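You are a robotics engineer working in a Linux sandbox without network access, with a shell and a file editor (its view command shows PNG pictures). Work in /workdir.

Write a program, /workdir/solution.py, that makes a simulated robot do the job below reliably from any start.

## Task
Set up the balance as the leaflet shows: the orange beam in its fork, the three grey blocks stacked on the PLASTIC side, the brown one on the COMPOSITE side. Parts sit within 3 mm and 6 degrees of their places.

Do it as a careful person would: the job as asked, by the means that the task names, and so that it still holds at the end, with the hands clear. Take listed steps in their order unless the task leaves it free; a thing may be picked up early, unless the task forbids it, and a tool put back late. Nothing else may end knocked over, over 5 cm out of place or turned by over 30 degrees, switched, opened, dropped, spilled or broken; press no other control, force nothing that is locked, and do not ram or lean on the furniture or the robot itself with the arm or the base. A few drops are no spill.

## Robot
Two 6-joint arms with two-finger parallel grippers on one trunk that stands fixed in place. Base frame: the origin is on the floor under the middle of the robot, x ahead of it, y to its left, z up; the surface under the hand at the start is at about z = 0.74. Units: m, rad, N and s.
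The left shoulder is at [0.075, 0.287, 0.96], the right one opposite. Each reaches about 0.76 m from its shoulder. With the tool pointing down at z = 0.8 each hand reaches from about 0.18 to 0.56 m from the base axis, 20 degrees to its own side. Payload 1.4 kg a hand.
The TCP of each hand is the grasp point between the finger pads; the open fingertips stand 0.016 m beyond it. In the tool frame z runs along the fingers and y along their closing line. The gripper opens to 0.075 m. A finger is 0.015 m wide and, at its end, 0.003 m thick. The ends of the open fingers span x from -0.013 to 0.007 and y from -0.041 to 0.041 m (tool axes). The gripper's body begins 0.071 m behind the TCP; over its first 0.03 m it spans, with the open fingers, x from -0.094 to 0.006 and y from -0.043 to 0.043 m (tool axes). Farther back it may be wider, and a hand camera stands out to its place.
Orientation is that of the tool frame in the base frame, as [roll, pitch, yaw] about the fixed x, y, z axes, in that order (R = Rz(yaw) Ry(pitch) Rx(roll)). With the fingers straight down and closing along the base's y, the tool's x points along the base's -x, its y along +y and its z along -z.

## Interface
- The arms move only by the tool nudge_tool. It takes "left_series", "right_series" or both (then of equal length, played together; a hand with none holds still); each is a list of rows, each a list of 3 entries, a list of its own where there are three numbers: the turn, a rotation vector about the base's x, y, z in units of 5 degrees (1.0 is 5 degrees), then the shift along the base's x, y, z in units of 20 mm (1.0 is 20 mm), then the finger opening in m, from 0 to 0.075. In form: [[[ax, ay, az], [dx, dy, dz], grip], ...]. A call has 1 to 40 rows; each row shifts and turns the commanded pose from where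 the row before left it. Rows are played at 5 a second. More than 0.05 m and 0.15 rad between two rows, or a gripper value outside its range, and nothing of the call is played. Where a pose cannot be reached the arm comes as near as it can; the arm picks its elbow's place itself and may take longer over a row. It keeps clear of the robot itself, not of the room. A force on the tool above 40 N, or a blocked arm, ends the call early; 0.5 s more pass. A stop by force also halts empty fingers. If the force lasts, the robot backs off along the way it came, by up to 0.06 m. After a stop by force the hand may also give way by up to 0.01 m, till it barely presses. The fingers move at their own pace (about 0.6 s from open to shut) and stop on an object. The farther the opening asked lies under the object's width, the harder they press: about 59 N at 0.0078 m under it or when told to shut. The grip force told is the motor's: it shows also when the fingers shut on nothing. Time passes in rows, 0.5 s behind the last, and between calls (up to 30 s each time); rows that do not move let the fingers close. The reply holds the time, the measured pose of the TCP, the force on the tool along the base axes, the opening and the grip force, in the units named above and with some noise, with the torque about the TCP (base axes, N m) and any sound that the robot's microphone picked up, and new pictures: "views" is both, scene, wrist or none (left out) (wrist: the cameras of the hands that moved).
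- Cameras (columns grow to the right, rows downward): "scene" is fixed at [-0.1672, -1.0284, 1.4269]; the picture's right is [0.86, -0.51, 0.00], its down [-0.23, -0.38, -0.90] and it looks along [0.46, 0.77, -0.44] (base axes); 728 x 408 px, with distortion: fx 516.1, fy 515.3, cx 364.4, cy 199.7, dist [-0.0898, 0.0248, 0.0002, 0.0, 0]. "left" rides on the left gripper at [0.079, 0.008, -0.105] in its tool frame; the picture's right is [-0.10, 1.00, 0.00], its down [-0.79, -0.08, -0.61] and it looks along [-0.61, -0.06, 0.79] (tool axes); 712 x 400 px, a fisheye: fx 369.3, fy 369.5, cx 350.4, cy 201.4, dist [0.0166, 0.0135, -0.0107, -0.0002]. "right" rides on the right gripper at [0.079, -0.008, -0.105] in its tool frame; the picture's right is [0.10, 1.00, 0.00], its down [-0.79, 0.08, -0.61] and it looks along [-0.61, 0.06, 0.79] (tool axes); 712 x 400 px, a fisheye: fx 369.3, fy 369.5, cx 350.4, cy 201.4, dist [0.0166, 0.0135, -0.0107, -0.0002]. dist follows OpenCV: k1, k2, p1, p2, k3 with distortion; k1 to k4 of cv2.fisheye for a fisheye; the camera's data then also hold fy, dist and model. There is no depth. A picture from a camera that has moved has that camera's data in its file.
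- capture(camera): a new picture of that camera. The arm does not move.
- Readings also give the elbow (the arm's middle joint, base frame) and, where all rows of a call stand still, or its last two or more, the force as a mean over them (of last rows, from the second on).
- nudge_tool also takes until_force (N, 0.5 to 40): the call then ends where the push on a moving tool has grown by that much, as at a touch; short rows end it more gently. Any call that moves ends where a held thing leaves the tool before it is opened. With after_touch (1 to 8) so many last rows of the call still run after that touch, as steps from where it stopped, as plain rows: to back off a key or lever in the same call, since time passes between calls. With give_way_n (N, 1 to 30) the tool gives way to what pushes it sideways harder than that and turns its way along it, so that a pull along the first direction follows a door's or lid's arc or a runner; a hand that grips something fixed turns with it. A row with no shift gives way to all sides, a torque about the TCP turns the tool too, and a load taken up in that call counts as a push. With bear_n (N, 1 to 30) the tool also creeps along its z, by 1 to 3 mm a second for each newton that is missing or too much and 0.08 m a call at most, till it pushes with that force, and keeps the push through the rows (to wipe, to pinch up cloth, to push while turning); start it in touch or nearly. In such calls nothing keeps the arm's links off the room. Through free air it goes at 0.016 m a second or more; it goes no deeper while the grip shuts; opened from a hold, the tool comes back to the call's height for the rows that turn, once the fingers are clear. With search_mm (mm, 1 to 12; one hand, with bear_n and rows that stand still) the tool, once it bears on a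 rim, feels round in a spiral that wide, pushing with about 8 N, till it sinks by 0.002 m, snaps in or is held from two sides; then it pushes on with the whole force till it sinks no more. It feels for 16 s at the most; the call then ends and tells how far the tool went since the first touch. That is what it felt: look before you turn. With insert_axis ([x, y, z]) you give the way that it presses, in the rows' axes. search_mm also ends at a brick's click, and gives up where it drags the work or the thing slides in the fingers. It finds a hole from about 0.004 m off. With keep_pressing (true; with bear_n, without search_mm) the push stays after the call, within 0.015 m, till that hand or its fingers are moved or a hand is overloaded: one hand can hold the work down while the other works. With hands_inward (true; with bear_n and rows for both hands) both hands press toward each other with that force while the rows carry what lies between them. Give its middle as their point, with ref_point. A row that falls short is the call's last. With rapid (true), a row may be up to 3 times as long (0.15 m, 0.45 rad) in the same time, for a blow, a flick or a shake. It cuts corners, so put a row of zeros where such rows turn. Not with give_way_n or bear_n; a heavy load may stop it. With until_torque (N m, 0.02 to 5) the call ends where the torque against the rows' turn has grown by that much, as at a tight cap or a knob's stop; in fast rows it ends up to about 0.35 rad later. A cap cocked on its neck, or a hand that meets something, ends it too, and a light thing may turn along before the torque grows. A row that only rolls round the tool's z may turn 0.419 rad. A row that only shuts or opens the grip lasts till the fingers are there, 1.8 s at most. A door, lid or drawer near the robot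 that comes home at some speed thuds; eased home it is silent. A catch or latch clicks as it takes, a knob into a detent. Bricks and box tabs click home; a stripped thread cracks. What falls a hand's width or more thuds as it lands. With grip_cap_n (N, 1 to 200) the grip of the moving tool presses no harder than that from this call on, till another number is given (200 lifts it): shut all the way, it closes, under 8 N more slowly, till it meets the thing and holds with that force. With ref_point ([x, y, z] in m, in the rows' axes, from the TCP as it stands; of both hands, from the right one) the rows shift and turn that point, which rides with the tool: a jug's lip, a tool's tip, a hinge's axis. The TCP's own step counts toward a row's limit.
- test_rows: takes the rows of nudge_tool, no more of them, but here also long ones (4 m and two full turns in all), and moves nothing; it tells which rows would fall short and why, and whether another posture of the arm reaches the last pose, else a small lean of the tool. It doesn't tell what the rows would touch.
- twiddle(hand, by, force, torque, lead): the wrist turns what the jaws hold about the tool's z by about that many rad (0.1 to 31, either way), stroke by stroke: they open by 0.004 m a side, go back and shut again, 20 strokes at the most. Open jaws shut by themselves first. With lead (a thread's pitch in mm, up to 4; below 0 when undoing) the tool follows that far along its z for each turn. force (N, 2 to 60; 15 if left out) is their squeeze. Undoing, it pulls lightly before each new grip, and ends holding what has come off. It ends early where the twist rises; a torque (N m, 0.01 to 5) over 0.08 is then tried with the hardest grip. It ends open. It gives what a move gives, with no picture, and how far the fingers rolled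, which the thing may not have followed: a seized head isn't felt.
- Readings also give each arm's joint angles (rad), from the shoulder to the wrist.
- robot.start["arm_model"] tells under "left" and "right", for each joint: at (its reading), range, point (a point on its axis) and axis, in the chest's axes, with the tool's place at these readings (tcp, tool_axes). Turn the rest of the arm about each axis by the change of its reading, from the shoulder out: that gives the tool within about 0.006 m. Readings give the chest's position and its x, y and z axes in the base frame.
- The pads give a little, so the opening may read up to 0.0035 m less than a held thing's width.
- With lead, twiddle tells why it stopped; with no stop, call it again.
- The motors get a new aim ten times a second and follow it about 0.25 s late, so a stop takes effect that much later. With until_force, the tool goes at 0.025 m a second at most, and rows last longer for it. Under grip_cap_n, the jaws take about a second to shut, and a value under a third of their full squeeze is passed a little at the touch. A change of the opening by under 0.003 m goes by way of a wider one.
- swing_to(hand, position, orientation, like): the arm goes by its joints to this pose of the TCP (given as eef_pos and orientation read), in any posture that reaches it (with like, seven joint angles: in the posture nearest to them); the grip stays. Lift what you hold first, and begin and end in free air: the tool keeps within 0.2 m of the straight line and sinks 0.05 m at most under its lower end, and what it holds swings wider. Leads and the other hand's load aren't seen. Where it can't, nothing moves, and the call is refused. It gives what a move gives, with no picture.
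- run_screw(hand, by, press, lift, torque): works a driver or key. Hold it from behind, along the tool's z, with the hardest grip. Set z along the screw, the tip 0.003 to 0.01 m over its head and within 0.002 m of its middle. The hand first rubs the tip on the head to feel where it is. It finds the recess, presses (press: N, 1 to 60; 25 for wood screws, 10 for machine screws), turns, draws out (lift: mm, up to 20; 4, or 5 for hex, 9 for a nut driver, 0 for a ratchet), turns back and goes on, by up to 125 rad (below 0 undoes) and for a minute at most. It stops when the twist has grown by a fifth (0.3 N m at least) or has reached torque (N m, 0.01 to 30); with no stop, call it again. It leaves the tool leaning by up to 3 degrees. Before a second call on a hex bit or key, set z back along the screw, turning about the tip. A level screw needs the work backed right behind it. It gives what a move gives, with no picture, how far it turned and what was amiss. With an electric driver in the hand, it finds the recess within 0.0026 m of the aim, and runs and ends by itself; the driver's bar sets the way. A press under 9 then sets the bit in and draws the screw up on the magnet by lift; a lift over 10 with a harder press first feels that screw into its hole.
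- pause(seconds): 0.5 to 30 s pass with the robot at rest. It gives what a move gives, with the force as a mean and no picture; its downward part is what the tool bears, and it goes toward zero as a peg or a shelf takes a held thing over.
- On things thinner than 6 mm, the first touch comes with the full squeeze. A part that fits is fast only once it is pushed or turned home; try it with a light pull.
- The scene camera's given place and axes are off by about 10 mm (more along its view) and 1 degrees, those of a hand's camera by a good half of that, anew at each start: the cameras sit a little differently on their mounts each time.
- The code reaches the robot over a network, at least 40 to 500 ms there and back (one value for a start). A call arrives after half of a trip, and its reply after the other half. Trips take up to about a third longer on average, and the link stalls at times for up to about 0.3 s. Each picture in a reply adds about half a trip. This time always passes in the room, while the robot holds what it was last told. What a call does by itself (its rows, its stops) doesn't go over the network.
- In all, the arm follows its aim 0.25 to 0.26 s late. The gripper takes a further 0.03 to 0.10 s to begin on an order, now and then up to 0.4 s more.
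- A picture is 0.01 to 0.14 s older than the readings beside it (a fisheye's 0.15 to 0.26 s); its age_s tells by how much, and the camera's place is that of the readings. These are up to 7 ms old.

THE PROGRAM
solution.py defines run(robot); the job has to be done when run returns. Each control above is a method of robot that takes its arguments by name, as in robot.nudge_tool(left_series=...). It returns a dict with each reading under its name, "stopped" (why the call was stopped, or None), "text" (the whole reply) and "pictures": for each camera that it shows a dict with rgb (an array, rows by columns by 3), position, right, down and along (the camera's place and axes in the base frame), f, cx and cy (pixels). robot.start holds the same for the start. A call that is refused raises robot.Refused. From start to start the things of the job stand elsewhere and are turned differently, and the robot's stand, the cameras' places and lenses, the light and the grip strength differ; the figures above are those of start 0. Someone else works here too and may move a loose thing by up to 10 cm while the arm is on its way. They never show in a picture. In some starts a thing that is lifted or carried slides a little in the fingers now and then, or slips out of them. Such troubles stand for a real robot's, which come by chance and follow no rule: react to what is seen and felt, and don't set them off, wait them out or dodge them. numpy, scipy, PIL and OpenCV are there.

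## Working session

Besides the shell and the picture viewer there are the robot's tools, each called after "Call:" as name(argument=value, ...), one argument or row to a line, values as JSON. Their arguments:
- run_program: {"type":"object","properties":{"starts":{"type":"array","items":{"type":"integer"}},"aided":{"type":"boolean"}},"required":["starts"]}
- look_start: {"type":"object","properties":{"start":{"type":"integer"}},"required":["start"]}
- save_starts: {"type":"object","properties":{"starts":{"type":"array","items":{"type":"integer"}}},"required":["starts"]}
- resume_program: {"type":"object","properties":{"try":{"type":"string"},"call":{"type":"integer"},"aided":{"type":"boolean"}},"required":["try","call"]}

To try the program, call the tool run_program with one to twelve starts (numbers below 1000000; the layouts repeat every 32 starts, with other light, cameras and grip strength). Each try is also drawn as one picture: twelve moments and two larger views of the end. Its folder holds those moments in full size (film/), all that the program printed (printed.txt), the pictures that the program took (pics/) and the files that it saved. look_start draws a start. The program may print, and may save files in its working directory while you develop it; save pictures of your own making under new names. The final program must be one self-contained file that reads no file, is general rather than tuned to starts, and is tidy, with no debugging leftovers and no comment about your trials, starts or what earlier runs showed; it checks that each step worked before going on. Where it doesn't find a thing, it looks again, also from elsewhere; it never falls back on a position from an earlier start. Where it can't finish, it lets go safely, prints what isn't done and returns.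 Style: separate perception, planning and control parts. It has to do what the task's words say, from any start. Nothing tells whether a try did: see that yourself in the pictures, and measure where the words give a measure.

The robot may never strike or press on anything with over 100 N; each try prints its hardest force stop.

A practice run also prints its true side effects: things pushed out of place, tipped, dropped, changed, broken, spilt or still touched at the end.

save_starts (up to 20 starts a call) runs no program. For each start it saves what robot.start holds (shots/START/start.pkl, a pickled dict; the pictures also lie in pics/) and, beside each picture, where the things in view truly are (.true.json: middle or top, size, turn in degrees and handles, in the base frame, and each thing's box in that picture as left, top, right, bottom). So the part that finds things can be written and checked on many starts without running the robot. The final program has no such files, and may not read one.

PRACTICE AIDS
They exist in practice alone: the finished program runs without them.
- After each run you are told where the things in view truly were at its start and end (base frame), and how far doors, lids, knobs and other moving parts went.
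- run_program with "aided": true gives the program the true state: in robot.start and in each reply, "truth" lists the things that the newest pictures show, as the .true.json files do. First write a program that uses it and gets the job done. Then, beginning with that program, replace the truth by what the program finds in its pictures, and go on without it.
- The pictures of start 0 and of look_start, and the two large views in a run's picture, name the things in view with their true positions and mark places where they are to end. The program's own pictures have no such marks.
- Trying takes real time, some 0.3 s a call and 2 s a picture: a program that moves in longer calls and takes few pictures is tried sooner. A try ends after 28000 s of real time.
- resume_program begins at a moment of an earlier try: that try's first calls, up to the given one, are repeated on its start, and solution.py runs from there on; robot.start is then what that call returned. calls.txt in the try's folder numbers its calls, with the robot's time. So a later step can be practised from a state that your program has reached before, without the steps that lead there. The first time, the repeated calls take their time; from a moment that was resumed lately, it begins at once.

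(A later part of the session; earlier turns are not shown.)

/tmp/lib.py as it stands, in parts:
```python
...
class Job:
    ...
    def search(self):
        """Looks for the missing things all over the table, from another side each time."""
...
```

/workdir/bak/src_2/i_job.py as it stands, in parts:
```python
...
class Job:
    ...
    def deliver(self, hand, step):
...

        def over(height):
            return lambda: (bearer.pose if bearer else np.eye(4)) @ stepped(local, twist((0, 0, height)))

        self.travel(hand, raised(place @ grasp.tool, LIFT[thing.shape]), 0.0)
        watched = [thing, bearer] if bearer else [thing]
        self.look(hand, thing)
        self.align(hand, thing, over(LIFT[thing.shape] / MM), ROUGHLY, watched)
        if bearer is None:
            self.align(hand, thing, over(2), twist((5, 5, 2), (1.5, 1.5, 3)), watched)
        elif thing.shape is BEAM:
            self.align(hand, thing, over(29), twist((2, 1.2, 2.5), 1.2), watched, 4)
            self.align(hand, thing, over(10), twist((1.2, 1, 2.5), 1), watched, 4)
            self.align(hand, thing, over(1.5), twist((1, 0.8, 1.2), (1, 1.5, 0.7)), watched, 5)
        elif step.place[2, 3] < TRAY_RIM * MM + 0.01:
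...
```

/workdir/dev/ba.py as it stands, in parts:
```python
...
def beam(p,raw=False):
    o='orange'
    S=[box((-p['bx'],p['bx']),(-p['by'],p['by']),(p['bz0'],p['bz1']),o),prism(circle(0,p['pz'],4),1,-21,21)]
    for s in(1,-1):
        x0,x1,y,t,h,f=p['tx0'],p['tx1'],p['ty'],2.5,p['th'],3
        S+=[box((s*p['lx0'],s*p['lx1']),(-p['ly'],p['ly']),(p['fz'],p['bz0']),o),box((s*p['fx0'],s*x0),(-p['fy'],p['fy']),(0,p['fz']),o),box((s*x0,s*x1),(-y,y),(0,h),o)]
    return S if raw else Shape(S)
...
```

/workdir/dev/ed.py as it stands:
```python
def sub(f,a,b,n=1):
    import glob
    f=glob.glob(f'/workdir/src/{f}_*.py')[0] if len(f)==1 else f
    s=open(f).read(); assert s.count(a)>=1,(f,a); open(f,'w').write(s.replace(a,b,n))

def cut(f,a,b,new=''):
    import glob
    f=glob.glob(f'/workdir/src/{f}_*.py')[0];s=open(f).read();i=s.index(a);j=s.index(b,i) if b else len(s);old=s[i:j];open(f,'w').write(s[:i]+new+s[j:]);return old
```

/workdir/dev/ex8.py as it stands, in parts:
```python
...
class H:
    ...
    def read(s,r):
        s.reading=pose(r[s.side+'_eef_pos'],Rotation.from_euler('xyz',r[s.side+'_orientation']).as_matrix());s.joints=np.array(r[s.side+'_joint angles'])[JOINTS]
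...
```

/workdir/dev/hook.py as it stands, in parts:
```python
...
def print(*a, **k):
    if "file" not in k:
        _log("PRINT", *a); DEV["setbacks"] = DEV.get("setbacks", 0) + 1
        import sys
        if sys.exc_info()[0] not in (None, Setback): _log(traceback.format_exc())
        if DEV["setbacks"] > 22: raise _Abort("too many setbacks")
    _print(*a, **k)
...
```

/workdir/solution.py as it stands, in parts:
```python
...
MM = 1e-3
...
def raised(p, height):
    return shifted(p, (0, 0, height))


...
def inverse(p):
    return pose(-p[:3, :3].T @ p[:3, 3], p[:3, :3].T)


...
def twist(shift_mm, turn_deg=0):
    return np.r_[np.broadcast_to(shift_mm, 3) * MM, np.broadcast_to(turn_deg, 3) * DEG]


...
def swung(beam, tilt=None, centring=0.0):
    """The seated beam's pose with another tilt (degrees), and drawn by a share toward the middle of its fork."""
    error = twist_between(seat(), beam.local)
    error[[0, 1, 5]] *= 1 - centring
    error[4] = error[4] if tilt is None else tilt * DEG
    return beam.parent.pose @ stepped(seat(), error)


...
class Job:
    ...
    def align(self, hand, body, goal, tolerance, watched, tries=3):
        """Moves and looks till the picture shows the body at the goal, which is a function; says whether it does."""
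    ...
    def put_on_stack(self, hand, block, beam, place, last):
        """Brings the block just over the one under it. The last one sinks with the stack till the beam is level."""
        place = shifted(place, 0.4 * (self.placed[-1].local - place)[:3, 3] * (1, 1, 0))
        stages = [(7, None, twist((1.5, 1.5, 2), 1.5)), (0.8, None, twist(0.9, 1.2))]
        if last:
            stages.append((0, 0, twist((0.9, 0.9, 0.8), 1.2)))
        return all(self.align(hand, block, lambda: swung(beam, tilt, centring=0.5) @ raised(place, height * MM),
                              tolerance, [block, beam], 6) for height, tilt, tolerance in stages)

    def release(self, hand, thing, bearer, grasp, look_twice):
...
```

```bash
cd /workdir/dev; cat > tilt.py <<'E'
import glob,re,sys,numpy as np
rows=[]
for d in sorted(glob.glob('/workdir/runs/0[12]*')):
    try: L=open(d+'/log.txt').read().split('\n')
    except: continue
    last=None;pend=None;step=None;mv=None
    for i,l in enumerate(L):
        if 'deliver' in l: step=l
        m=re.search(r'look.*\| beam \[([^\]]*)\](?: *load \[([^\]]*)\])?',l)
        if m:
            b=[float(x) for x in m.group(1).split()]
            if pend is not None and not m.group(2): pend.append(b[4])
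            if m.group(2): last=(b,[float(x) for x in m.group(2).split()])
        if re.search(r'release .* beam',l) and step and 'block 3' in step and last: pend=[d.split('/')[-1],l.split()[0],last[0][4],last[1]]
        if 'review' in l and pend is not None:
            xs=re.findall(r'(br|gr)\[([^\]]*)\]',l)
            if len(xs)==4 and len(pend)>4:
                x=[float(v.split()[0]) for _,v in xs]
                rows.append((pend[0],pend[1],pend[2],pend[4],pend[-1],3*x[0]+sum(x[1:]),pend[3]))
            pend=None
rows=[r for r in rows if abs(r[2])<2]
for r in sorted(rows,key=lambda r:r[2]): print(r[0],r[1],'rel %.1f after %.1f %.1f moment %.1f'%r[2:6],r[6])
A=np.array([[r[2],r[5],1] for r in rows]);y=np.array([r[4] for r in rows]);ok=abs(y)<2
c=np.linalg.lstsq(A[ok],y[ok],rcond=None)[0];print(c,np.std(y[ok]-A[ok]@c),np.std(y[ok]))
E
python tilt.py | tail -150 | cut -c1-110
```

```text
021_start41 197 rel -1.0 after -0.2 -0.2 moment 0.5 [0.6, -0.1, 1.3, 0.7, -0.2, 0.0]
027_start182 198 rel -1.0 after 0.4 0.6 moment -4.9 [-0.4, 0.6, 1.4, 1.2, 0.1, 0.2]
019_start14 509 rel -0.9 after 0.0 0.0 moment 0.4 [0.9, -0.1, 1.6, 1.0, -0.1, -0.4]
020_start54 169 rel -0.9 after 0.2 0.2 moment -0.4 [-0.2, -0.0, 1.4, 1.1, -0.2, 0.2]
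027_start188 206 rel -0.9 after -0.3 0.1 moment -2.1 [1.2, 0.4, 1.6, 0.9, -0.2, -0.2]
021_start63 175 rel -0.8 after -0.3 -0.3 moment -3.6 [0.1, -0.1, 1.3, 1.0, -0.1, 0.1]
022_start64 200 rel -0.8 after 0.6 0.6 moment -0.0 [0.5, 0.0, 1.2, 0.6, -0.2, -0.1]
022_start92 183 rel -0.8 after -0.0 -0.0 moment -1.5 [0.9, 0.1, 1.5, 1.3, -0.0, -0.4]
027_start197 186 rel -0.8 after 1.5 1.9 moment -3.7 [-0.6, -0.4, 1.2, 1.1, -0.3, 0.2]
021_start37 164 rel -0.7 after 0.6 0.6 moment -3.7 [0.5, -0.5, 0.7, 0.4, -0.1, -0.1]
023_start71 245 rel -0.6 after 0.1 0.1 moment -3.6 [0.6, -0.3, 0.5, 0.4, -0.1, 0.2]
027_start197 252 rel -0.6 after 1.6 1.4 moment -1.2 [-0.4, -1.4, 1.2, 0.3, 0.0, 0.5]
020_start59 218 rel -0.5 after -0.2 -0.2 moment 1.1 [1.0, 0.4, 0.2, 0.3, -0.8, 0.2]
021_start32 172 rel -0.5 after 0.0 0.0 moment -1.9 [0.4, -0.8, 0.4, 0.6, -0.6, -0.2]
023_start75 173 rel -0.5 after 0.1 0.1 moment -2.6 [0.0, 0.9, 0.8, 0.3, -0.3, 0.6]
018_start4 246 rel -0.4 after -0.2 -0.2 moment -3.1 [-0.3, 0.3, 0.2, 0.6, -0.3, 0.1]
019_start5 350 rel -0.4 after 0.2 0.2 moment 1.1 [1.2, -0.0, 0.7, 0.6, -0.1, -0.2]
020_start57 226 rel -0.4 after -0.0 -0.0 moment 1.8 [0.9, -0.5, 1.0, -0.0, -0.2, 0.3]
024_start106 206 rel -0.4 after -0.2 -0.2 moment -1.4 [0.5, -0.5, 0.1, 0.3, -0.6, 0.4]
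024_start119 268 rel -0.4 after -0.3 -0.3 moment -4.0 [-0.4, 0.4, 0.4, 0.3, -0.2, 0.1]
026_start165 399 rel -0.4 after -0.2 0.2 moment -4.5 [-0.4, -0.1, 1.1, 0.7, -0.2, 0.1]
026_start165 476 rel -0.4 after -0.3 -0.4 moment -1.9 [0.4, -0.0, 0.7, 0.0, -0.3, -0.0]
027_start198 212 rel -0.4 after -0.1 -0.2 moment -5.3 [0.2, 0.3, 0.1, 0.4, 0.0, -0.1]
018_start12 193 rel -0.3 after 0.7 0.7 moment -4.0 [-0.0, 0.3, 0.6, 0.5, -0.1, 0.5]
020_start48 257 rel -0.3 after -0.1 -0.1 moment 2.3 [-1.1, 0.5, -0.1, 0.5, -0.6, 0.6]
020_start60 168 rel -0.3 after -0.0 -0.0 moment -2.5 [0.3, 0.6, 1.1, 0.5, -0.2, 0.3]
022_start84 442 rel -0.3 after 0.7 0.7 moment 3.8 [1.0, -0.4, 1.4, 0.0, -0.3, 0.2]
023_start70 258 rel -0.3 after -0.3 -0.3 moment 4.1 [0.1, 0.7, -0.1, 0.2, -0.7, 0.3]
023_start79 260 rel -0.3 after -0.2 -0.2 moment -2.3 [-0.2, -0.2, -0.0, -0.1, -0.1, -0.2]
024_start102 248 rel -0.3 after -0.2 -0.2 moment -4.7 [-0.6, -0.4, -0.0, 0.4, -0.4, -0.1]
025_start142 275 rel -0.3 after -0.1 0.6 moment -12.1 [-1.6, -0.7, 0.9, -0.1, 0.3, -0.0]
026_start160 185 rel -0.3 after 0.0 -0.0 moment -8.4 [-0.2, -0.6, 0.4, 0.1, -0.1, 0.2]
019_start13 273 rel -0.2 after -0.1 -0.1 moment -0.4 [1.2, -0.7, 0.7, 0.1, -0.9, 0.5]
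019_start23 323 rel -0.2 after 0.2 0.2 moment -1.1 [-0.1, 0.2, 0.5, 0.2, -0.3, 0.0]
020_start43 173 rel -0.2 after -0.2 -0.2 moment -1.7 [0.3, -0.4, -0.2, 0.1, -0.5, -0.1]
020_start48 309 rel -0.2 after -0.2 -0.2 moment -3.5 [-0.2, 0.8, -0.4, 0.4, -0.7, 0.7]
020_start49 204 rel -0.2 after -0.1 -0.1 moment -1.6 [-0.1, -0.0, -0.2, 0.5, -0.5, 0.1]
020_start51 167 rel -0.2 after 0.4 0.4 moment -2.6 [-0.0, -0.7, -0.0, 0.1, -0.5, -0.1]
021_start35 162 rel -0.2 after 0.2 0.2 moment -1.9 [0.4, -0.1, 0.0, -0.0, -0.3, -0.3]
022_start65 233 rel -0.2 after 0.1 0.1 moment -4.0 [-0.1, -0.7, 0.2, 0.1, 0.2, 0.3]
022_start78 284 rel -0.2 after -0.3 -0.3 moment -2.8 [0.0, 0.3, -0.2, 0.3, -0.5, -0.3]
022_start82 230 rel -0.2 after 0.2 0.2 moment -5.9 [-0.3, -0.0, -0.3, 0.1, -0.1, -0.2]
023_start68 215 rel -0.2 after 0.1 0.1 moment -0.8 [0.4, -0.1, -0.2, 0.1, -0.3, -0.6]
024_start81 285 rel -0.2 after -0.2 -0.2 moment -4.4 [0.4, -0.3, -0.1, 0.1, 0.3, 0.1]
024_start97 195 rel -0.2 after -0.1 -0.1 moment -3.1 [0.7, -0.7, 0.2, -0.0, -0.6, 0.3]
025_start140 212 rel -0.2 after 0.1 0.2 moment -1.3 [1.0, 0.5, 0.1, 0.6, -0.7, 0.2]
025_start142 312 rel -0.2 after -0.2 -0.2 moment -2.3 [-0.2, 0.5, -0.1, -0.0, -0.5, -0.1]
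025_start143 196 rel -0.2 after 0.4 0.5 moment -4.4 [0.2, -0.3, -0.1, 0.1, -0.6, 0.3]
025_start155 250 rel -0.2 after -0.2 -0.1 moment -6.8 [-0.7, 0.3, -0.3, 0.1, -0.2, -0.2]
025_start159 212 rel -0.2 after -0.3 -0.1 moment -5.3 [-0.6, -0.0, -0.0, 0.5, -0.4, 0.5]
026_start164 262 rel -0.2 after -0.1 -0.3 moment -4.8 [-0.5, -0.8, -0.1, 0.1, -0.7, 0.2]
027_start186 211 rel -0.2 after -0.2 -0.2 moment 0.3 [0.5, 0.2, -0.4, -0.0, -0.3, 0.4]
018_start18 204 rel -0.1 after 0.3 0.3 moment -2.5 [0.7, -1.0, 0.3, -0.1, -0.9, 0.3]
019_start0 576 rel -0.1 after 0.2 0.2 moment -6.0 [-0.6, -0.6, 0.3, -0.1, -0.8, -0.3]
020_start47 176 rel -0.1 after -0.1 -0.1 moment -3.3 [0.6, 0.0, -0.0, 0.1, 0.0, 0.1]
020_start53 284 rel -0.1 after -0.1 -0.1 moment -5.4 [-0.7, 0.7, -0.1, -0.1, -0.4, 0.5]
021_start34 224 rel -0.1 after 0.1 0.1 moment -2.8 [0.1, -1.0, 0.7, 0.0, 0.0, 0.1]
021_start36 183 rel -0.1 after -0.4 -0.4 moment -9.8 [-1.4, 0.2, 0.2, 0.2, -0.5, 0.1]
021_start61 186 rel -0.1 after -0.4 -0.4 moment -0.4 [-0.4, 0.1, -0.3, 0.1, -0.1, -0.1]
021_start62 247 rel -0.1 after -0.1 -0.1 moment -4.4 [-0.2, 0.0, 0.1, 0.3, -0.3, 0.2]
022_start78 247 rel -0.1 after -0.0 -0.0 moment -6.7 [0.3, -0.0, -0.3, -0.4, -0.3, -0.3]
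024_start116 313 rel -0.1 after 0.1 0.1 moment -3.1 [0.2, 0.6, -0.2, 0.2, 0.1, -0.2]
024_start85 209 rel -0.1 after -0.0 -0.0 moment -2.2 [-0.5, -1.0, 0.2, 0.1, -0.6, 0.3]
024_start89 268 rel -0.1 after -0.1 -0.1 moment -4.6 [-1.1, -0.1, -0.0, -0.0, -0.1, 0.1]
025_start129 250 rel -0.1 after 0.4 0.4 moment -8.7 [-0.4, -0.5, 0.2, 0.1, 0.4, 0.3]
025_start144 195 rel -0.1 after -0.1 -0.2 moment -5.5 [-1.7, -0.4, -0.3, -0.1, -0.5, -0.1]
025_start146 252 rel -0.1 after -0.1 -0.1 moment -7.8 [-0.1, -0.3, 0.4, -0.1, -0.3, 0.1]
026_start168 192 rel -0.1 after -0.0 0.1 moment -1.9 [-0.8, -0.5, -0.0, -0.2, -0.2, -0.2]
026_start171 193 rel -0.1 after -0.2 -0.2 moment -4.3 [1.1, 0.3, 0.1, 0.2, -0.6, -0.2]
027_start189 198 rel -0.1 after -0.2 -0.2 moment -3.8 [0.4, 0.4, 0.4, -0.4, 0.0, 0.2]
027_start197 225 rel -0.1 after 0.7 0.6 moment -0.9 [-0.2, -0.7, -0.1, 0.1, -0.2, -0.0]
018_start8 244 rel 0.0 after -0.0 -0.0 moment -2.2 [-0.2, -0.1, -0.1, 0.2, -0.4, 0.1]
020_start58 198 rel 0.0 after -0.3 -0.3 moment -3.8 [-0.6, -0.4, 0.1, 0.0, -0.4, -0.2]
021_start40 183 rel -0.0 after -0.1 -0.1 moment -2.8 [-0.4, -0.7, 0.5, 0.1, -0.9, 0.3]
022_start74 215 rel -0.0 after -0.0 -0.0 moment -3.8 [0.5, -0.2, 0.2, -0.2, 0.1, 0.1]
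022_start80 181 rel 0.0 after 0.1 0.1 moment -3.6 [-1.2, 0.2, -0.1, -0.1, -0.4, -0.2]
022_start83 196 rel -0.0 after 0.1 0.1 moment -0.8 [-0.2, -0.3, -0.0, 0.1, -0.3, 0.6]
023_start66 208 rel 0.0 after -0.0 -0.0 moment -2.2 [-0.2, -0.1, -0.0, 0.1, -0.5, -0.2]
023_start73 188 rel 0.0 after 0.1 0.1 moment -4.3 [0.3, -0.4, -0.0, -0.3, -0.8, 0.3]
025_start129 211 rel -0.0 after 0.3 0.3 moment -6.8 [-0.1, 0.1, -0.1, 0.3, 0.0, -0.3]
025_start134 234 rel -0.0 after -0.6 -0.7 moment -8.2 [-2.5, 0.6, 0.2, -0.0, -0.0, 0.3]
025_start141 204 rel -0.0 after -0.0 -0.2 moment -3.7 [-0.9, -0.5, -0.0, -0.2, -0.4, -0.1]
026_start169 178 rel 0.0 after -0.1 0.2 moment -6.8 [-0.3, 0.3, -0.4, -0.0, -0.3, 0.1]
026_start180 247 rel 0.0 after 0.3 0.2 moment -5.0 [-0.4, -1.0, -0.2, -0.2, -0.4, -0.2]
027_start181 229 rel 0.0 after -0.1 -0.2 moment -3.2 [-0.8, -0.2, 0.2, -0.2, -0.5, 0.1]
018_start9 190 rel 0.1 after -0.2 -0.1 moment -5.9 [1.0, -0.8, -1.0, -0.4, -0.3, -0.4]
019_start20 359 rel 0.1 after 0.2 0.2 moment -4.4 [-0.1, -0.9, 0.4, -0.0, 0.3, -0.0]
020_start38 227 rel 0.1 after -0.1 -0.1 moment -1.0 [0.1, -0.0, 0.2, -0.1, -0.7, 0.4]
020_start48 170 rel 0.1 after 0.1 0.1 moment -9.0 [-0.8, -0.6, 0.4, 0.0, -0.7, 0.3]
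021_start39 322 rel 0.1 after 0.3 0.3 moment 1.9 [0.9, 0.0, 0.1, 0.1, -0.5, 0.0]
022_start82 308 rel 0.1 after 0.2 0.2 moment -2.9 [-0.6, -0.7, -0.4, -0.1, -0.6, 0.1]
023_start72 214 rel 0.1 after 0.0 0.0 moment -0.8 [0.5, -0.6, -0.3, -0.3, -0.4, -0.1]
024_start115 194 rel 0.1 after 0.2 0.2 moment -2.2 [-0.5, -0.6, 0.4, -0.2, -0.6, -0.2]
025_start145 314 rel 0.1 after -0.3 -0.1 moment -4.8 [-0.3, 0.1, -0.1, 0.4, -0.5, 0.2]
025_start151 227 rel 0.1 after -0.1 0.0 moment -7.7 [-0.3, -0.3, -0.3, 0.3, -0.4, -0.0]
026_start170 273 rel 0.1 after -0.2 -0.2 moment -8.8 [0.1, -0.1, -0.2, -0.1, 0.3, 0.1]
026_start179 235 rel 0.1 after 0.1 0.1 moment -7.3 [-0.4, -0.7, 0.5, -0.6, -0.6, 0.1]
027_start181 201 rel 0.1 after -0.2 -0.2 moment -2.5 [-0.3, -0.5, -0.0, -0.6, -0.7, 0.2]
018_start7 238 rel 0.2 after -0.2 -0.2 moment -0.3 [0.3, -0.6, 0.5, -0.1, -0.3, 0.4]
018_start9 218 rel 0.2 after -0.1 -0.1 moment -0.6 [0.9, -0.1, -0.1, -0.4, -0.3, -0.2]
021_start33 231 rel 0.2 after -0.2 -0.2 moment -0.6 [0.3, 0.2, -0.1, -0.3, -0.5, -0.4]
022_start88 237 rel 0.2 after -0.5 -0.5 moment 2.2 [1.5, 0.0, 0.1, -0.2, -0.2, 0.3]
023_start69 189 rel 0.2 after 0.7 1.4 moment -4.8 [-0.3, 0.2, -0.0, 0.1, 0.1, 0.0]
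023_start69 220 rel 0.2 after 0.4 0.4 moment -3.4 [0.2, -0.7, -0.1, -0.0, -0.4, 0.5]
023_start76 247 rel 0.2 after -0.2 -0.2 moment -3.7 [0.4, 0.1, -0.0, -0.3, 0.1, 0.2]
024_start94 231 rel 0.2 after -0.2 -0.2 moment -5.5 [-0.0, -0.5, 0.0, 0.2, -0.4, -0.2]
024_start98 204 rel 0.2 after 0.0 0.0 moment -1.5 [0.7, 0.3, -0.0, -0.5, 0.1, 0.3]
025_start134 195 rel 0.2 after -0.0 -0.1 moment -7.1 [-0.5, 0.3, -0.0, -0.3, -0.4, 0.7]
026_start162 210 rel 0.2 after -0.5 -0.4 moment -2.8 [1.1, -0.2, 0.0, -0.3, -0.3, -0.1]
026_start163 173 rel 0.2 after -0.3 -0.4 moment 1.1 [1.4, -1.3, -0.5, -0.4, -0.6, -0.3]
026_start164 230 rel 0.2 after -0.2 0.3 moment -3.2 [-0.4, 0.9, 0.2, -0.1, -0.1, -0.1]
027_start184 184 rel 0.2 after -0.2 -0.3 moment -1.9 [-1.3, -0.3, -0.1, -0.3, -0.5, 0.5]
027_start185 268 rel 0.2 after 0.1 0.1 moment -6.0 [-0.1, -1.0, -0.2, -0.2, -0.1, -0.3]
027_start190 211 rel 0.2 after 0.2 0.1 moment -1.9 [1.0, -0.8, -0.5, -0.3, -0.7, 0.0]
027_start193 210 rel 0.2 after 0.2 0.1 moment -6.1 [-0.3, -0.6, 0.0, -0.5, -0.4, 0.1]
022_start87 400 rel 0.3 after 0.3 0.3 moment 2.9 [1.0, 0.3, -0.0, -0.5, -0.2, 0.3]
024_start90 211 rel 0.3 after 0.2 0.2 moment -4.6 [-0.8, 0.5, -0.2, -0.1, -0.2, -0.1]
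025_start155 278 rel 0.3 after -0.2 -0.1 moment -6.0 [-0.8, -0.6, -0.1, -0.1, -0.1, -0.2]
026_start165 438 rel 0.3 after -0.1 -0.2 moment -0.4 [0.2, -0.2, 0.0, -0.4, -0.3, 0.1]
027_start196 227 rel 0.3 after 0.3 0.3 moment -1.6 [0.4, -0.9, -0.1, -0.5, -0.2, -0.5]
023_start67 166 rel 0.4 after 0.4 0.4 moment -3.0 [-0.3, -0.6, -0.3, -0.3, -0.7, 0.0]
023_start95 216 rel 0.4 after 0.1 0.1 moment -1.4 [-0.2, -0.6, -0.1, -0.3, -0.1, 0.1]
026_start167 279 rel 0.4 after 0.0 0.1 moment -4.8 [-1.0, -0.8, -0.1, -0.3, -0.4, -0.1]
[-0.22384124 -0.0062226  -0.00187938] 0.34855525960009653 0.3552836226290589
```

```bash
cd /workdir; python - <<'E'
import sys; sys.path.insert(0,'/workdir/dev')
from ed import *
sub('i','''        stages = [(7, None, twist((1.5, 1.5, 2), 1.5)), (0.8, None, twist(0.9, 1.2))]
        if last:
            stages.append((0, 0, twist((0.9, 0.9, 0.8), 1.2)))
        return all(self.align(hand, block, lambda: swung(beam, tilt, centring=0.5) @ raised(place, height * MM),
                              tolerance, [block, beam], 6) for height, tilt, tolerance in stages)
''','''
        def over(height):
            return lambda: swung(beam, centring=0.5) @ raised(place, height * MM)

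        def level():  # the beam follows the block, so it is the beam's tilt that tells how far to go
            height = (inverse(beam.pose) @ block.pose - place)[2, 3]
            return swung(beam, 0, centring=0.5) @ raised(place, np.clip(height, -2 * MM, 2 * MM))

        stages = [(over(7), twist((1.5, 1.5, 2), 1.5)), (over(0.8), twist(0.9, 1.2))]
        if last:
            stages.append((level, twist((0.9, 0.9, 0.8), 1.2)))
        return all(self.align(hand, block, goal, tolerance, [block, beam], 6) for goal, tolerance in stages)
''')
E
./build.sh dev; awk 'length>120' solution.py; cp -r src bak/src_16; python -c "import ast;ast.parse(open('solution.py').read())"; cat build.sh
```

```text
2032 solution.py
            r = (DEV.get(name) or (lambda robot, **k: getattr(robot, name)(**k)))(s.robot, **k); DEV["n"] += 1; DEV["t"] = r.get("time_s", DEV["t"])
            if name == "capture": DEV["truth"] = r.pop("truth", None); DEV["pic"] = {a: b for a, b in r["pictures"][k["camera"]].items() if a != "rgb"}
                extra = [l for l in r["text"].split("\n") if not l.startswith(("left_", "right_", "time_s", "chest")) and "joints allow" not in l and "stops so far" not in l]
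    return dict(things=[(t.name, t.local.copy(), None if t.parent is None else (tools + things).index(t.parent) if t.parent in tools + things else None, t.lost) for t in things],
                hands=[dict(tool=h.tool.local.copy(), width=h.width, cam=h.camera.local.copy(), mount=h.mount, reading=h.reading, aim=h.aim, grip=h.grip,
                            cal=(h.calibration.errors.copy(), h.calibration.covariance.copy(), h.calibration.remainder.copy(), h.calibration.begun)) for h in job.hands],
    DEV["obs"].append(dict(n=DEV["n"], side=hand.side, before=before, after=_state(job), truth=DEV["truth"], pic=DEV["pic"], seen=[s.things.index(t) for t in seen if t in s.things]))
    _log(f"  look {hand.side[0]}", _md(twist_between(pred, hand.tool.local)), " ".join(f"{t.name[:2]}{'' if t in seen else '?'}{'LOST' if t.lost else 'ASKEW' if is_askew(t) else ''}:{_MATCH[t][0]:.2f}/{_MATCH[t][1]}" for t in s.things if t in _MATCH), f"{time.process_time() - t0:.1f}s", _rel(job, hand, seen))
        if after is None: _log(name, *[getattr(x, "words", None) or getattr(x, "side", None) or getattr(x, "name", "") for x in a])
for _n in ("fetch", "deliver", "take", "recover", "put_down", "wind_up", "release", "search", "put_in_tray", "put_on_stack"): _trace(Job, _n)
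def _misfits(job): return " ".join(f"{t.name[:2]}{min((_md(misfit(t, st)) for st in STEPS if st.name == t.name), key=lambda m: np.abs(m[:3]).sum())}" for t in sorted(job.on_balance(), key=lambda t: (t.name, t.local[2, 3])) if t.parent.name in ("stand", "beam"))
_trace(Hand, "move", lambda s, r, body, goals, *a, **k: f"      {_md(twist_between(goals[-1], body.pose))} aim-read {(s.aim - s.reading)[:3, 3] * 1e3}")
_trace(Planner, "choose_pick", lambda s, r, *a, **k: r and f"{r.hand.side} {r.thing.name} at {r.thing.pose[:3, 3] * 1e3} grasp {[g is r.grasp for g in GRASPS[r.thing.shape]].index(True)} turned {np.degrees(yaw_of(r.turned)):.0f}")
_trace(Planner, "waiting_place", lambda s, r, *a, **k: None if r is None else f"{r[:3, 3] * 1e3} {np.degrees(yaw_of(r)):.0f}")
_trace(Planner, "route", lambda s, r, *a, **k: r and f"{r[0][0][:3, 3] * 1e3} {r[1][0][:3, 3] * 1e3} {r[1][-1][:3, 3] * 1e3} -> {a[1][:3, 3] * 1e3}")
    pickle.dump(dict(obs=DEV["obs"], calls=DEV["calls"], start={k: v for k, v in robot.start.items()}), open("dev.pkl", "wb"))
#!/bin/bash
cd /workdir; cat src/*.py > solution.py
if [ "$1" != final ]; then cat dev/hook.py >> solution.py; fi
for f in "${@:2}"; do cat $f >> solution.py; done
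python -m py_compile solution.py && wc -l solution.py
```

Call:
run_program(
  starts=[197,182,64,37,69,84,183,187,191,192,194,199],
  aided=true,
)

```text
start 197: the program ran to its end; ended at 516 s after 260 calls; force stops 0; side effects: none; picture: runs/028_start197/film.png
truly, at the start (base frame, m): orange beam middle [0.543, 0.328, 0.781], turned 179.0 degrees; plastic block middle [0.33, -0.175, 0.75], turned 2.0 degrees; plastic block middle [0.386, -0.512, 0.75], turned 162.0 degrees; plastic block middle [0.32, -0.06, 0.75], turned -178.0 degrees; composite block middle [0.427, -0.301, 0.75], turned 14.0 degrees; balance stand middle [0.477, -0.06, 0.796], turned -90.0 degrees; balance leaflet middle [0.596, -0.445, 0.873], turned -90.0 degrees
truly, at the end (base frame, m): orange beam middle [0.477, -0.06, 0.807], turned 90.0 degrees; plastic block middle [0.477, 0.065, 0.8], turned 90.0 degrees; plastic block middle [0.476, 0.066, 0.82], turned -90.0 degrees; plastic block middle [0.477, 0.065, 0.78], turned -90.0 degrees; composite block middle [0.477, -0.185, 0.78], turned 90.0 degrees; balance leaflet middle [0.596, -0.445, 0.873], turned -90.0 degrees
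calls 260 time 516.1 placed 5

start 182: the program ran to its end; ended at 424 s after 171 calls; force stops 0; side effects: none; picture: runs/028_start182/film.png
truly, at the start (base frame, m): orange beam middle [0.549, 0.264, 0.781], turned 169.0 degrees; plastic block middle [0.373, -0.068, 0.75], turned 177.0 degrees; plastic block middle [0.399, -0.241, 0.75], turned 146.0 degrees; plastic block middle [0.393, 0.058, 0.75], turned 133.0 degrees; composite block middle [0.429, -0.464, 0.75], turned -64.0 degrees; balance stand middle [0.527, -0.01, 0.796], turned -90.0 degrees; balance leaflet middle [0.646, -0.395, 0.873], turned -90.0 degrees
truly, at the end (base frame, m): orange beam middle [0.527, -0.01, 0.807], turned 90.0 degrees; plastic block middle [0.527, 0.115, 0.8], turned -90.0 degrees; plastic block middle [0.527, 0.114, 0.82], turned 90.0 degrees; plastic block middle [0.527, 0.116, 0.78], turned 90.0 degrees; composite block middle [0.525, -0.134, 0.78], turned -90.0 degrees; balance leaflet middle [0.646, -0.395, 0.873], turned -90.0 degrees; vice jaw middle [0.132, -0.78, 0.95], slid to -0.0 (shut 0.0, open 0.08)
truly, parts that move: vice jaw slides from 0 (shut) to 80 (open) mm: -0 at the start, -0 to -0 on the way, -0 at the end; vice screw bar turns from 0 (shut) to 200 (open) degrees: -0 at the start, -0 to -0 on the way, -0 at the end
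calls 171 time 424.2 placed 5

start 64: the program ran to its end; ended at 540 s after 226 calls; force stops 0; side effects: none; picture: runs/028_start64/film.png
truly, at the start (base frame, m): orange beam middle [0.529, 0.431, 0.781], turned -164.0 degrees; plastic block middle [0.392, 0.015, 0.75], turned 25.0 degrees; plastic block middle [0.405, -0.225, 0.75], turned -157.0 degrees; plastic block middle [0.386, 0.178, 0.75], turned -74.0 degrees; composite block middle [0.431, -0.35, 0.75], turned 138.0 degrees; balance stand middle [0.527, 0.14, 0.796], turned -90.0 degrees; balance leaflet middle [0.646, -0.245, 0.873], turned -90.0 degrees
truly, at the end (base frame, m): orange beam middle [0.527, 0.14, 0.807], turned 90.0 degrees; plastic block middle [0.527, 0.265, 0.801], turned 90.0 degrees; plastic block middle [0.528, 0.265, 0.821], turned -90.0 degrees; plastic block middle [0.527, 0.266, 0.781], turned -90.0 degrees; composite block middle [0.527, 0.015, 0.779], turned -90.0 degrees; vice jaw middle [0.132, -0.63, 0.95], slid to -0.0 (shut 0.0, open 0.08); vice screw bar middle [0.058, -0.63, 0.926], turned to -0.0 degrees (shut 0.0, open 200.0); balance stand middle [0.527, 0.14, 0.796], turned -90.0 degrees; balance leaflet middle [0.646, -0.245, 0.873], turned -90.0 degrees
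truly, parts that move: vice jaw slides from 0 (shut) to 80 (open) mm: -0 at the start, -0 to -0 on the way, -0 at the end; vice screw bar turns from 0 (shut) to 200 (open) degrees: -0 at the start, -0 to -0 on the way, -0 at the end
Setback: the right arm was stopped (stopped in row 8 (right hand): the held thing left the tool; the commanded pose is now the measured one).
calls 226 time 540.0 placed 5

start 37: the program ran to its end; ended at 534 s after 220 calls; force stops 0; side effects: none; picture: runs/028_start37/film.png
truly, at the start (base frame, m): orange beam middle [0.543, 0.328, 0.781], turned 179.0 degrees; plastic block middle [0.33, -0.175, 0.75], turned 2.0 degrees; plastic block middle [0.386, -0.512, 0.75], turned 162.0 degrees; plastic block middle [0.32, -0.06, 0.75], turned -178.0 degrees; composite block middle [0.427, -0.301, 0.75], turned 14.0 degrees; balance leaflet middle [0.596, -0.445, 0.873], turned -90.0 degrees; balance stand middle [0.477, -0.06, 0.796], turned -90.0 degrees
truly, at the end (base frame, m): orange beam middle [0.477, -0.06, 0.807], turned 90.0 degrees; plastic block middle [0.477, 0.064, 0.8], turned 90.0 degrees; plastic block middle [0.477, 0.066, 0.82], turned -90.0 degrees; plastic block middle [0.477, 0.065, 0.78], turned -90.0 degrees; composite block middle [0.477, -0.184, 0.78], turned 90.0 degrees; balance leaflet middle [0.596, -0.445, 0.873], turned -90.0 degrees
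Setback: the right arm was stopped (stopped in row 8 (right hand): the held thing left the tool; the commanded pose is now the measured one).
calls 220 time 533.7 placed 5

start 69: the program ran to its end; ended at 561 s after 265 calls; force stops 0; side effects: none; picture: runs/028_start69/film.png
truly, at the start (base frame, m): orange beam middle [0.543, 0.328, 0.781], turned 179.0 degrees; plastic block middle [0.33, -0.175, 0.75], turned 2.0 degrees; plastic block middle [0.386, -0.512, 0.75], turned 162.0 degrees; plastic block middle [0.32, -0.06, 0.75], turned -178.0 degrees; composite block middle [0.427, -0.301, 0.75], turned 14.0 degrees; balance stand middle [0.477, -0.06, 0.796], turned -90.0 degrees; balance leaflet middle [0.596, -0.445, 0.873], turned -90.0 degrees
truly, at the end (base frame, m): orange beam middle [0.476, -0.06, 0.807], turned 90.0 degrees; plastic block middle [0.476, 0.066, 0.8], turned 90.0 degrees; plastic block middle [0.476, 0.065, 0.82], turned -90.0 degrees; plastic block middle [0.476, 0.065, 0.78], turned -90.0 degrees; composite block middle [0.476, -0.185, 0.78], turned 90.0 degrees; balance leaflet middle [0.596, -0.445, 0.873], turned -90.0 degrees
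truly, parts that move: vice jaw slides from 0 (shut) to 80 (open) mm: -0 at the start, -0 to -0 on the way, -0 at the end
Setback: the left camera does not show the beam where it should be.
Setback: the left arm was stopped (stopped in row 1 (left hand): the held thing left the tool; the commanded pose is now the measured one).
Setback: the right arm was stopped (stopped in row 10 (right hand): the held thing left the tool; the commanded pose is now the measured one).
calls 265 time 561.4 placed 5

start 84: the program ran to its end; ended at 687 s after 301 calls; force stops 0; side effects: none; picture: runs/028_start84/film.png
truly, at the start (base frame, m): orange beam middle [0.723, 0.278, 0.781], turned 89.0 degrees; plastic block middle [0.499, -0.352, 0.75], turned -81.0 degrees; plastic block middle [0.51, -0.549, 0.75], turned -96.0 degrees; plastic block middle [0.482, -0.107, 0.75], turned -131.0 degrees; composite block middle [0.555, -0.438, 0.75], turned 76.0 degrees; vice jaw middle [0.232, -0.83, 0.95], slid to -0.0 (shut 0.0, open 0.08); vice screw bar middle [0.157, -0.83, 0.926], turned to -0.0 degrees (shut 0.0, open 200.0); balance stand middle [0.627, -0.06, 0.796], turned -90.0 degrees
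truly, at the end (base frame, m): orange beam middle [0.627, -0.06, 0.807], turned 90.0 degrees; plastic block middle [0.628, 0.065, 0.8], turned -90.0 degrees; plastic block middle [0.628, 0.064, 0.82], turned 90.0 degrees; plastic block middle [0.627, 0.066, 0.78], turned -90.0 degrees; composite block middle [0.627, -0.186, 0.78], turned 90.0 degrees
truly, parts that move: vice jaw slides from 0 (shut) to 80 (open) mm: -0 at the start, -0 to -0 on the way, -0 at the end; vice screw bar turns from 0 (shut) to 200 (open) degrees: -0 at the start, -0 to -0 on the way, -0 at the end
calls 301 time 687.2 placed 5

start 183: the program ran to its end; ended at 516 s after 268 calls; force stops 0; side effects: none; picture: runs/028_start183/film.png
truly, at the start (base frame, m): orange beam middle [0.683, 0.532, 0.781], turned -68.0 degrees; plastic block middle [0.493, 0.032, 0.75], turned -119.0 degrees; plastic block middle [0.485, -0.341, 0.75], turned 29.0 degrees; plastic block middle [0.49, 0.209, 0.75], turned 144.0 degrees; composite block middle [0.554, -0.219, 0.75], turned 113.0 degrees; balance stand middle [0.627, 0.14, 0.796], turned -90.0 degrees
truly, at the end (base frame, m): orange beam middle [0.627, 0.14, 0.807], turned -90.0 degrees; plastic block middle [0.627, 0.264, 0.8], turned -90.0 degrees; plastic block middle [0.625, 0.264, 0.82], turned -90.0 degrees; plastic block middle [0.626, 0.265, 0.78], turned 90.0 degrees; composite block middle [0.626, 0.016, 0.78], turned 90.0 degrees; vice jaw middle [0.232, -0.63, 0.95], slid to -0.0 (shut 0.0, open 0.08); vice screw bar middle [0.158, -0.63, 0.926], turned to -0.0 degrees (shut 0.0, open 200.0)
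truly, parts that move: vice jaw slides from 0 (shut) to 80 (open) mm: -0 at the start, -0 to -0 on the way, -0 at the end; vice screw bar turns from 0 (shut) to 200 (open) degrees: -0 at the start, -0 to -0 on the way, -0 at the end
calls 268 time 516.1 placed 5

start 187: the program ran to its end; ended at 557 s after 266 calls; force stops 0; side effects: none; picture: runs/028_start187/film.png
truly, at the start (base frame, m): orange beam middle [0.482, 0.4, 0.781], turned 146.0 degrees; plastic block middle [0.473, -0.217, 0.75], turned -175.0 degrees; plastic block middle [0.42, -0.329, 0.75], turned -175.0 degrees; plastic block middle [0.411, 0.044, 0.75], turned 175.0 degrees; composite block middle [0.374, -0.129, 0.75], turned -121.0 degrees; vice jaw middle [0.132, -0.73, 0.95], slid to -0.0 (shut 0.0, open 0.08); balance leaflet middle [0.646, -0.345, 0.873], turned -90.0 degrees
truly, at the end (base frame, m): orange beam middle [0.527, 0.04, 0.807], turned 90.0 degrees; plastic block middle [0.527, 0.165, 0.8], turned -90.0 degrees; plastic block middle [0.527, 0.165, 0.82], turned 90.0 degrees; plastic block middle [0.527, 0.166, 0.78], turned -90.0 degrees; composite block middle [0.526, -0.085, 0.78], turned -90.0 degrees; vice jaw middle [0.132, -0.73, 0.95], slid to -0.0 (shut 0.0, open 0.08); balance leaflet middle [0.646, -0.345, 0.873], turned -90.0 degrees
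truly, parts that move: vice jaw slides from 0 (shut) to 80 (open) mm: -0 at the start, -0 to -0 on the way, -0 at the end; vice screw bar turns from 0 (shut) to 200 (open) degrees: -0 at the start, -0 to -0 on the way, -0 at the end
calls 266 time 556.7 placed 5

start 191: the program ran to its end; ended at 453 s after 199 calls; force stops 0; side effects: none; picture: runs/028_start191/film.png
truly, at the start (base frame, m): orange beam middle [0.619, 0.286, 0.781], turned 121.0 degrees; plastic block middle [0.437, -0.243, 0.75], turned -18.0 degrees; plastic block middle [0.515, -0.556, 0.75], turned 1.0 degrees; plastic block middle [0.435, -0.103, 0.75], turned 178.0 degrees; composite block middle [0.454, -0.366, 0.75], turned 21.0 degrees; balance stand middle [0.577, -0.06, 0.796], turned -90.0 degrees; balance leaflet middle [0.687, -0.447, 0.873], turned -91.0 degrees
truly, at the end (base frame, m): orange beam middle [0.577, -0.06, 0.807], turned 89.0 degrees; plastic block middle [0.578, 0.065, 0.799], turned -89.0 degrees; plastic block middle [0.578, 0.066, 0.819], turned 90.0 degrees; plastic block middle [0.577, 0.065, 0.779], turned -91.0 degrees; composite block middle [0.575, -0.185, 0.781], turned 89.0 degrees; balance leaflet middle [0.687, -0.447, 0.873], turned -91.0 degrees
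Setback: the left arm was stopped (stopped in row 9 (left hand): the held thing left the tool; the commanded pose is now the measured one).
calls 199 time 453.3 placed 5

start 192: the program ran to its end; ended at 451 s after 211 calls; force stops 0; side effects: none; picture: runs/028_start192/film.png
truly, at the start (base frame, m): orange beam middle [0.529, 0.431, 0.781], turned -164.0 degrees; plastic block middle [0.392, 0.015, 0.75], turned 25.0 degrees; plastic block middle [0.405, -0.225, 0.75], turned -157.0 degrees; plastic block middle [0.386, 0.178, 0.75], turned -74.0 degrees; composite block middle [0.431, -0.35, 0.75], turned 138.0 degrees; balance stand middle [0.527, 0.14, 0.796], turned -90.0 degrees; balance leaflet middle [0.646, -0.245, 0.873], turned -90.0 degrees
truly, at the end (base frame, m): orange beam middle [0.527, 0.14, 0.807], turned 90.0 degrees; plastic block middle [0.528, 0.265, 0.799], turned 90.0 degrees; plastic block middle [0.528, 0.265, 0.819], turned -90.0 degrees; plastic block middle [0.528, 0.265, 0.779], turned -91.0 degrees; composite block middle [0.526, 0.014, 0.781], turned -91.0 degrees; vice jaw middle [0.132, -0.63, 0.95], slid to -0.0 (shut 0.0, open 0.08); vice screw bar middle [0.058, -0.63, 0.926], turned to -0.0 degrees (shut 0.0, open 200.0); balance leaflet middle [0.646, -0.245, 0.873], turned -90.0 degrees; balance stand middle [0.527, 0.14, 0.796], turned -90.0 degrees
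truly, parts that move: vice jaw slides from 0 (shut) to 80 (open) mm: -0 at the start, -0 to -0 on the way, -0 at the end; vice screw bar turns from 0 (shut) to 200 (open) degrees: -0 at the start, -0 to -0 on the way, -0 at the end
calls 211 time 450.7 placed 5

start 194: the program ran to its end; ended at 487 s after 228 calls; force stops 0; side effects: none; picture: runs/028_start194/film.png
truly, at the start (base frame, m): orange beam middle [0.641, 0.389, 0.781], turned 127.0 degrees; plastic block middle [0.439, -0.108, 0.75], turned 102.0 degrees; plastic block middle [0.495, -0.351, 0.75], turned 34.0 degrees; plastic block middle [0.44, 0.038, 0.75], turned -117.0 degrees; composite block middle [0.45, -0.211, 0.75], turned -88.0 degrees; balance stand middle [0.577, -0.01, 0.796], turned -90.0 degrees
truly, at the end (base frame, m): orange beam middle [0.576, -0.01, 0.807], turned 90.0 degrees; plastic block middle [0.577, 0.116, 0.8], turned 90.0 degrees; plastic block middle [0.577, 0.114, 0.82], turned 90.0 degrees; plastic block middle [0.576, 0.115, 0.78], turned -90.0 degrees; composite block middle [0.575, -0.135, 0.78], turned -90.0 degrees; balance leaflet middle [0.696, -0.395, 0.873], turned -90.0 degrees
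truly, parts that move: vice jaw slides from 0 (shut) to 80 (open) mm: -0 at the start, -0 to -0 on the way, -0 at the end; vice screw bar turns from 0 (shut) to 200 (open) degrees: -0 at the start, -0 to -0 on the way, -0 at the end
Setback: the grey would not go to its place.
Setback: the grey is no longer where it was.
calls 228 time 487.5 placed 5

start 199: the program ran to its end; ended at 750 s after 334 calls; force stops 0; side effects: none; picture: runs/028_start199/film.png
truly, at the start (base frame, m): orange beam middle [0.41, 0.374, 0.781], turned -75.0 degrees; plastic block middle [0.418, -0.447, 0.75], turned 92.0 degrees; plastic block middle [0.417, -0.25, 0.75], turned -23.0 degrees; plastic block middle [0.317, 0.001, 0.75], turned -82.0 degrees; composite block middle [0.342, -0.132, 0.75], turned 94.0 degrees; balance stand middle [0.477, 0.04, 0.796], turned -90.0 degrees; balance leaflet middle [0.596, -0.345, 0.873], turned -90.0 degrees
truly, at the end (base frame, m): orange beam middle [0.477, 0.04, 0.807], turned -90.0 degrees; plastic block middle [0.477, 0.165, 0.82], turned -90.0 degrees; plastic block middle [0.477, 0.165, 0.8], turned -90.0 degrees; plastic block middle [0.477, 0.165, 0.78], turned -90.0 degrees; composite block middle [0.477, -0.084, 0.78], turned 90.0 degrees; balance leaflet middle [0.596, -0.345, 0.873], turned -90.0 degrees
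truly, parts that move: vice jaw slides from 0 (shut) to 80 (open) mm: -0 at the start, -0 to -0 on the way, -0 at the end; vice screw bar turns from 0 (shut) to 200 (open) degrees: -0 at the start, -0 to -0 on the way, -0 at the end
Setback: the left arm was stopped (stopped in row 8 (left hand): the held thing left the tool; the commanded pose is now the measured one).
calls 334 time 750.1 placed 5
```

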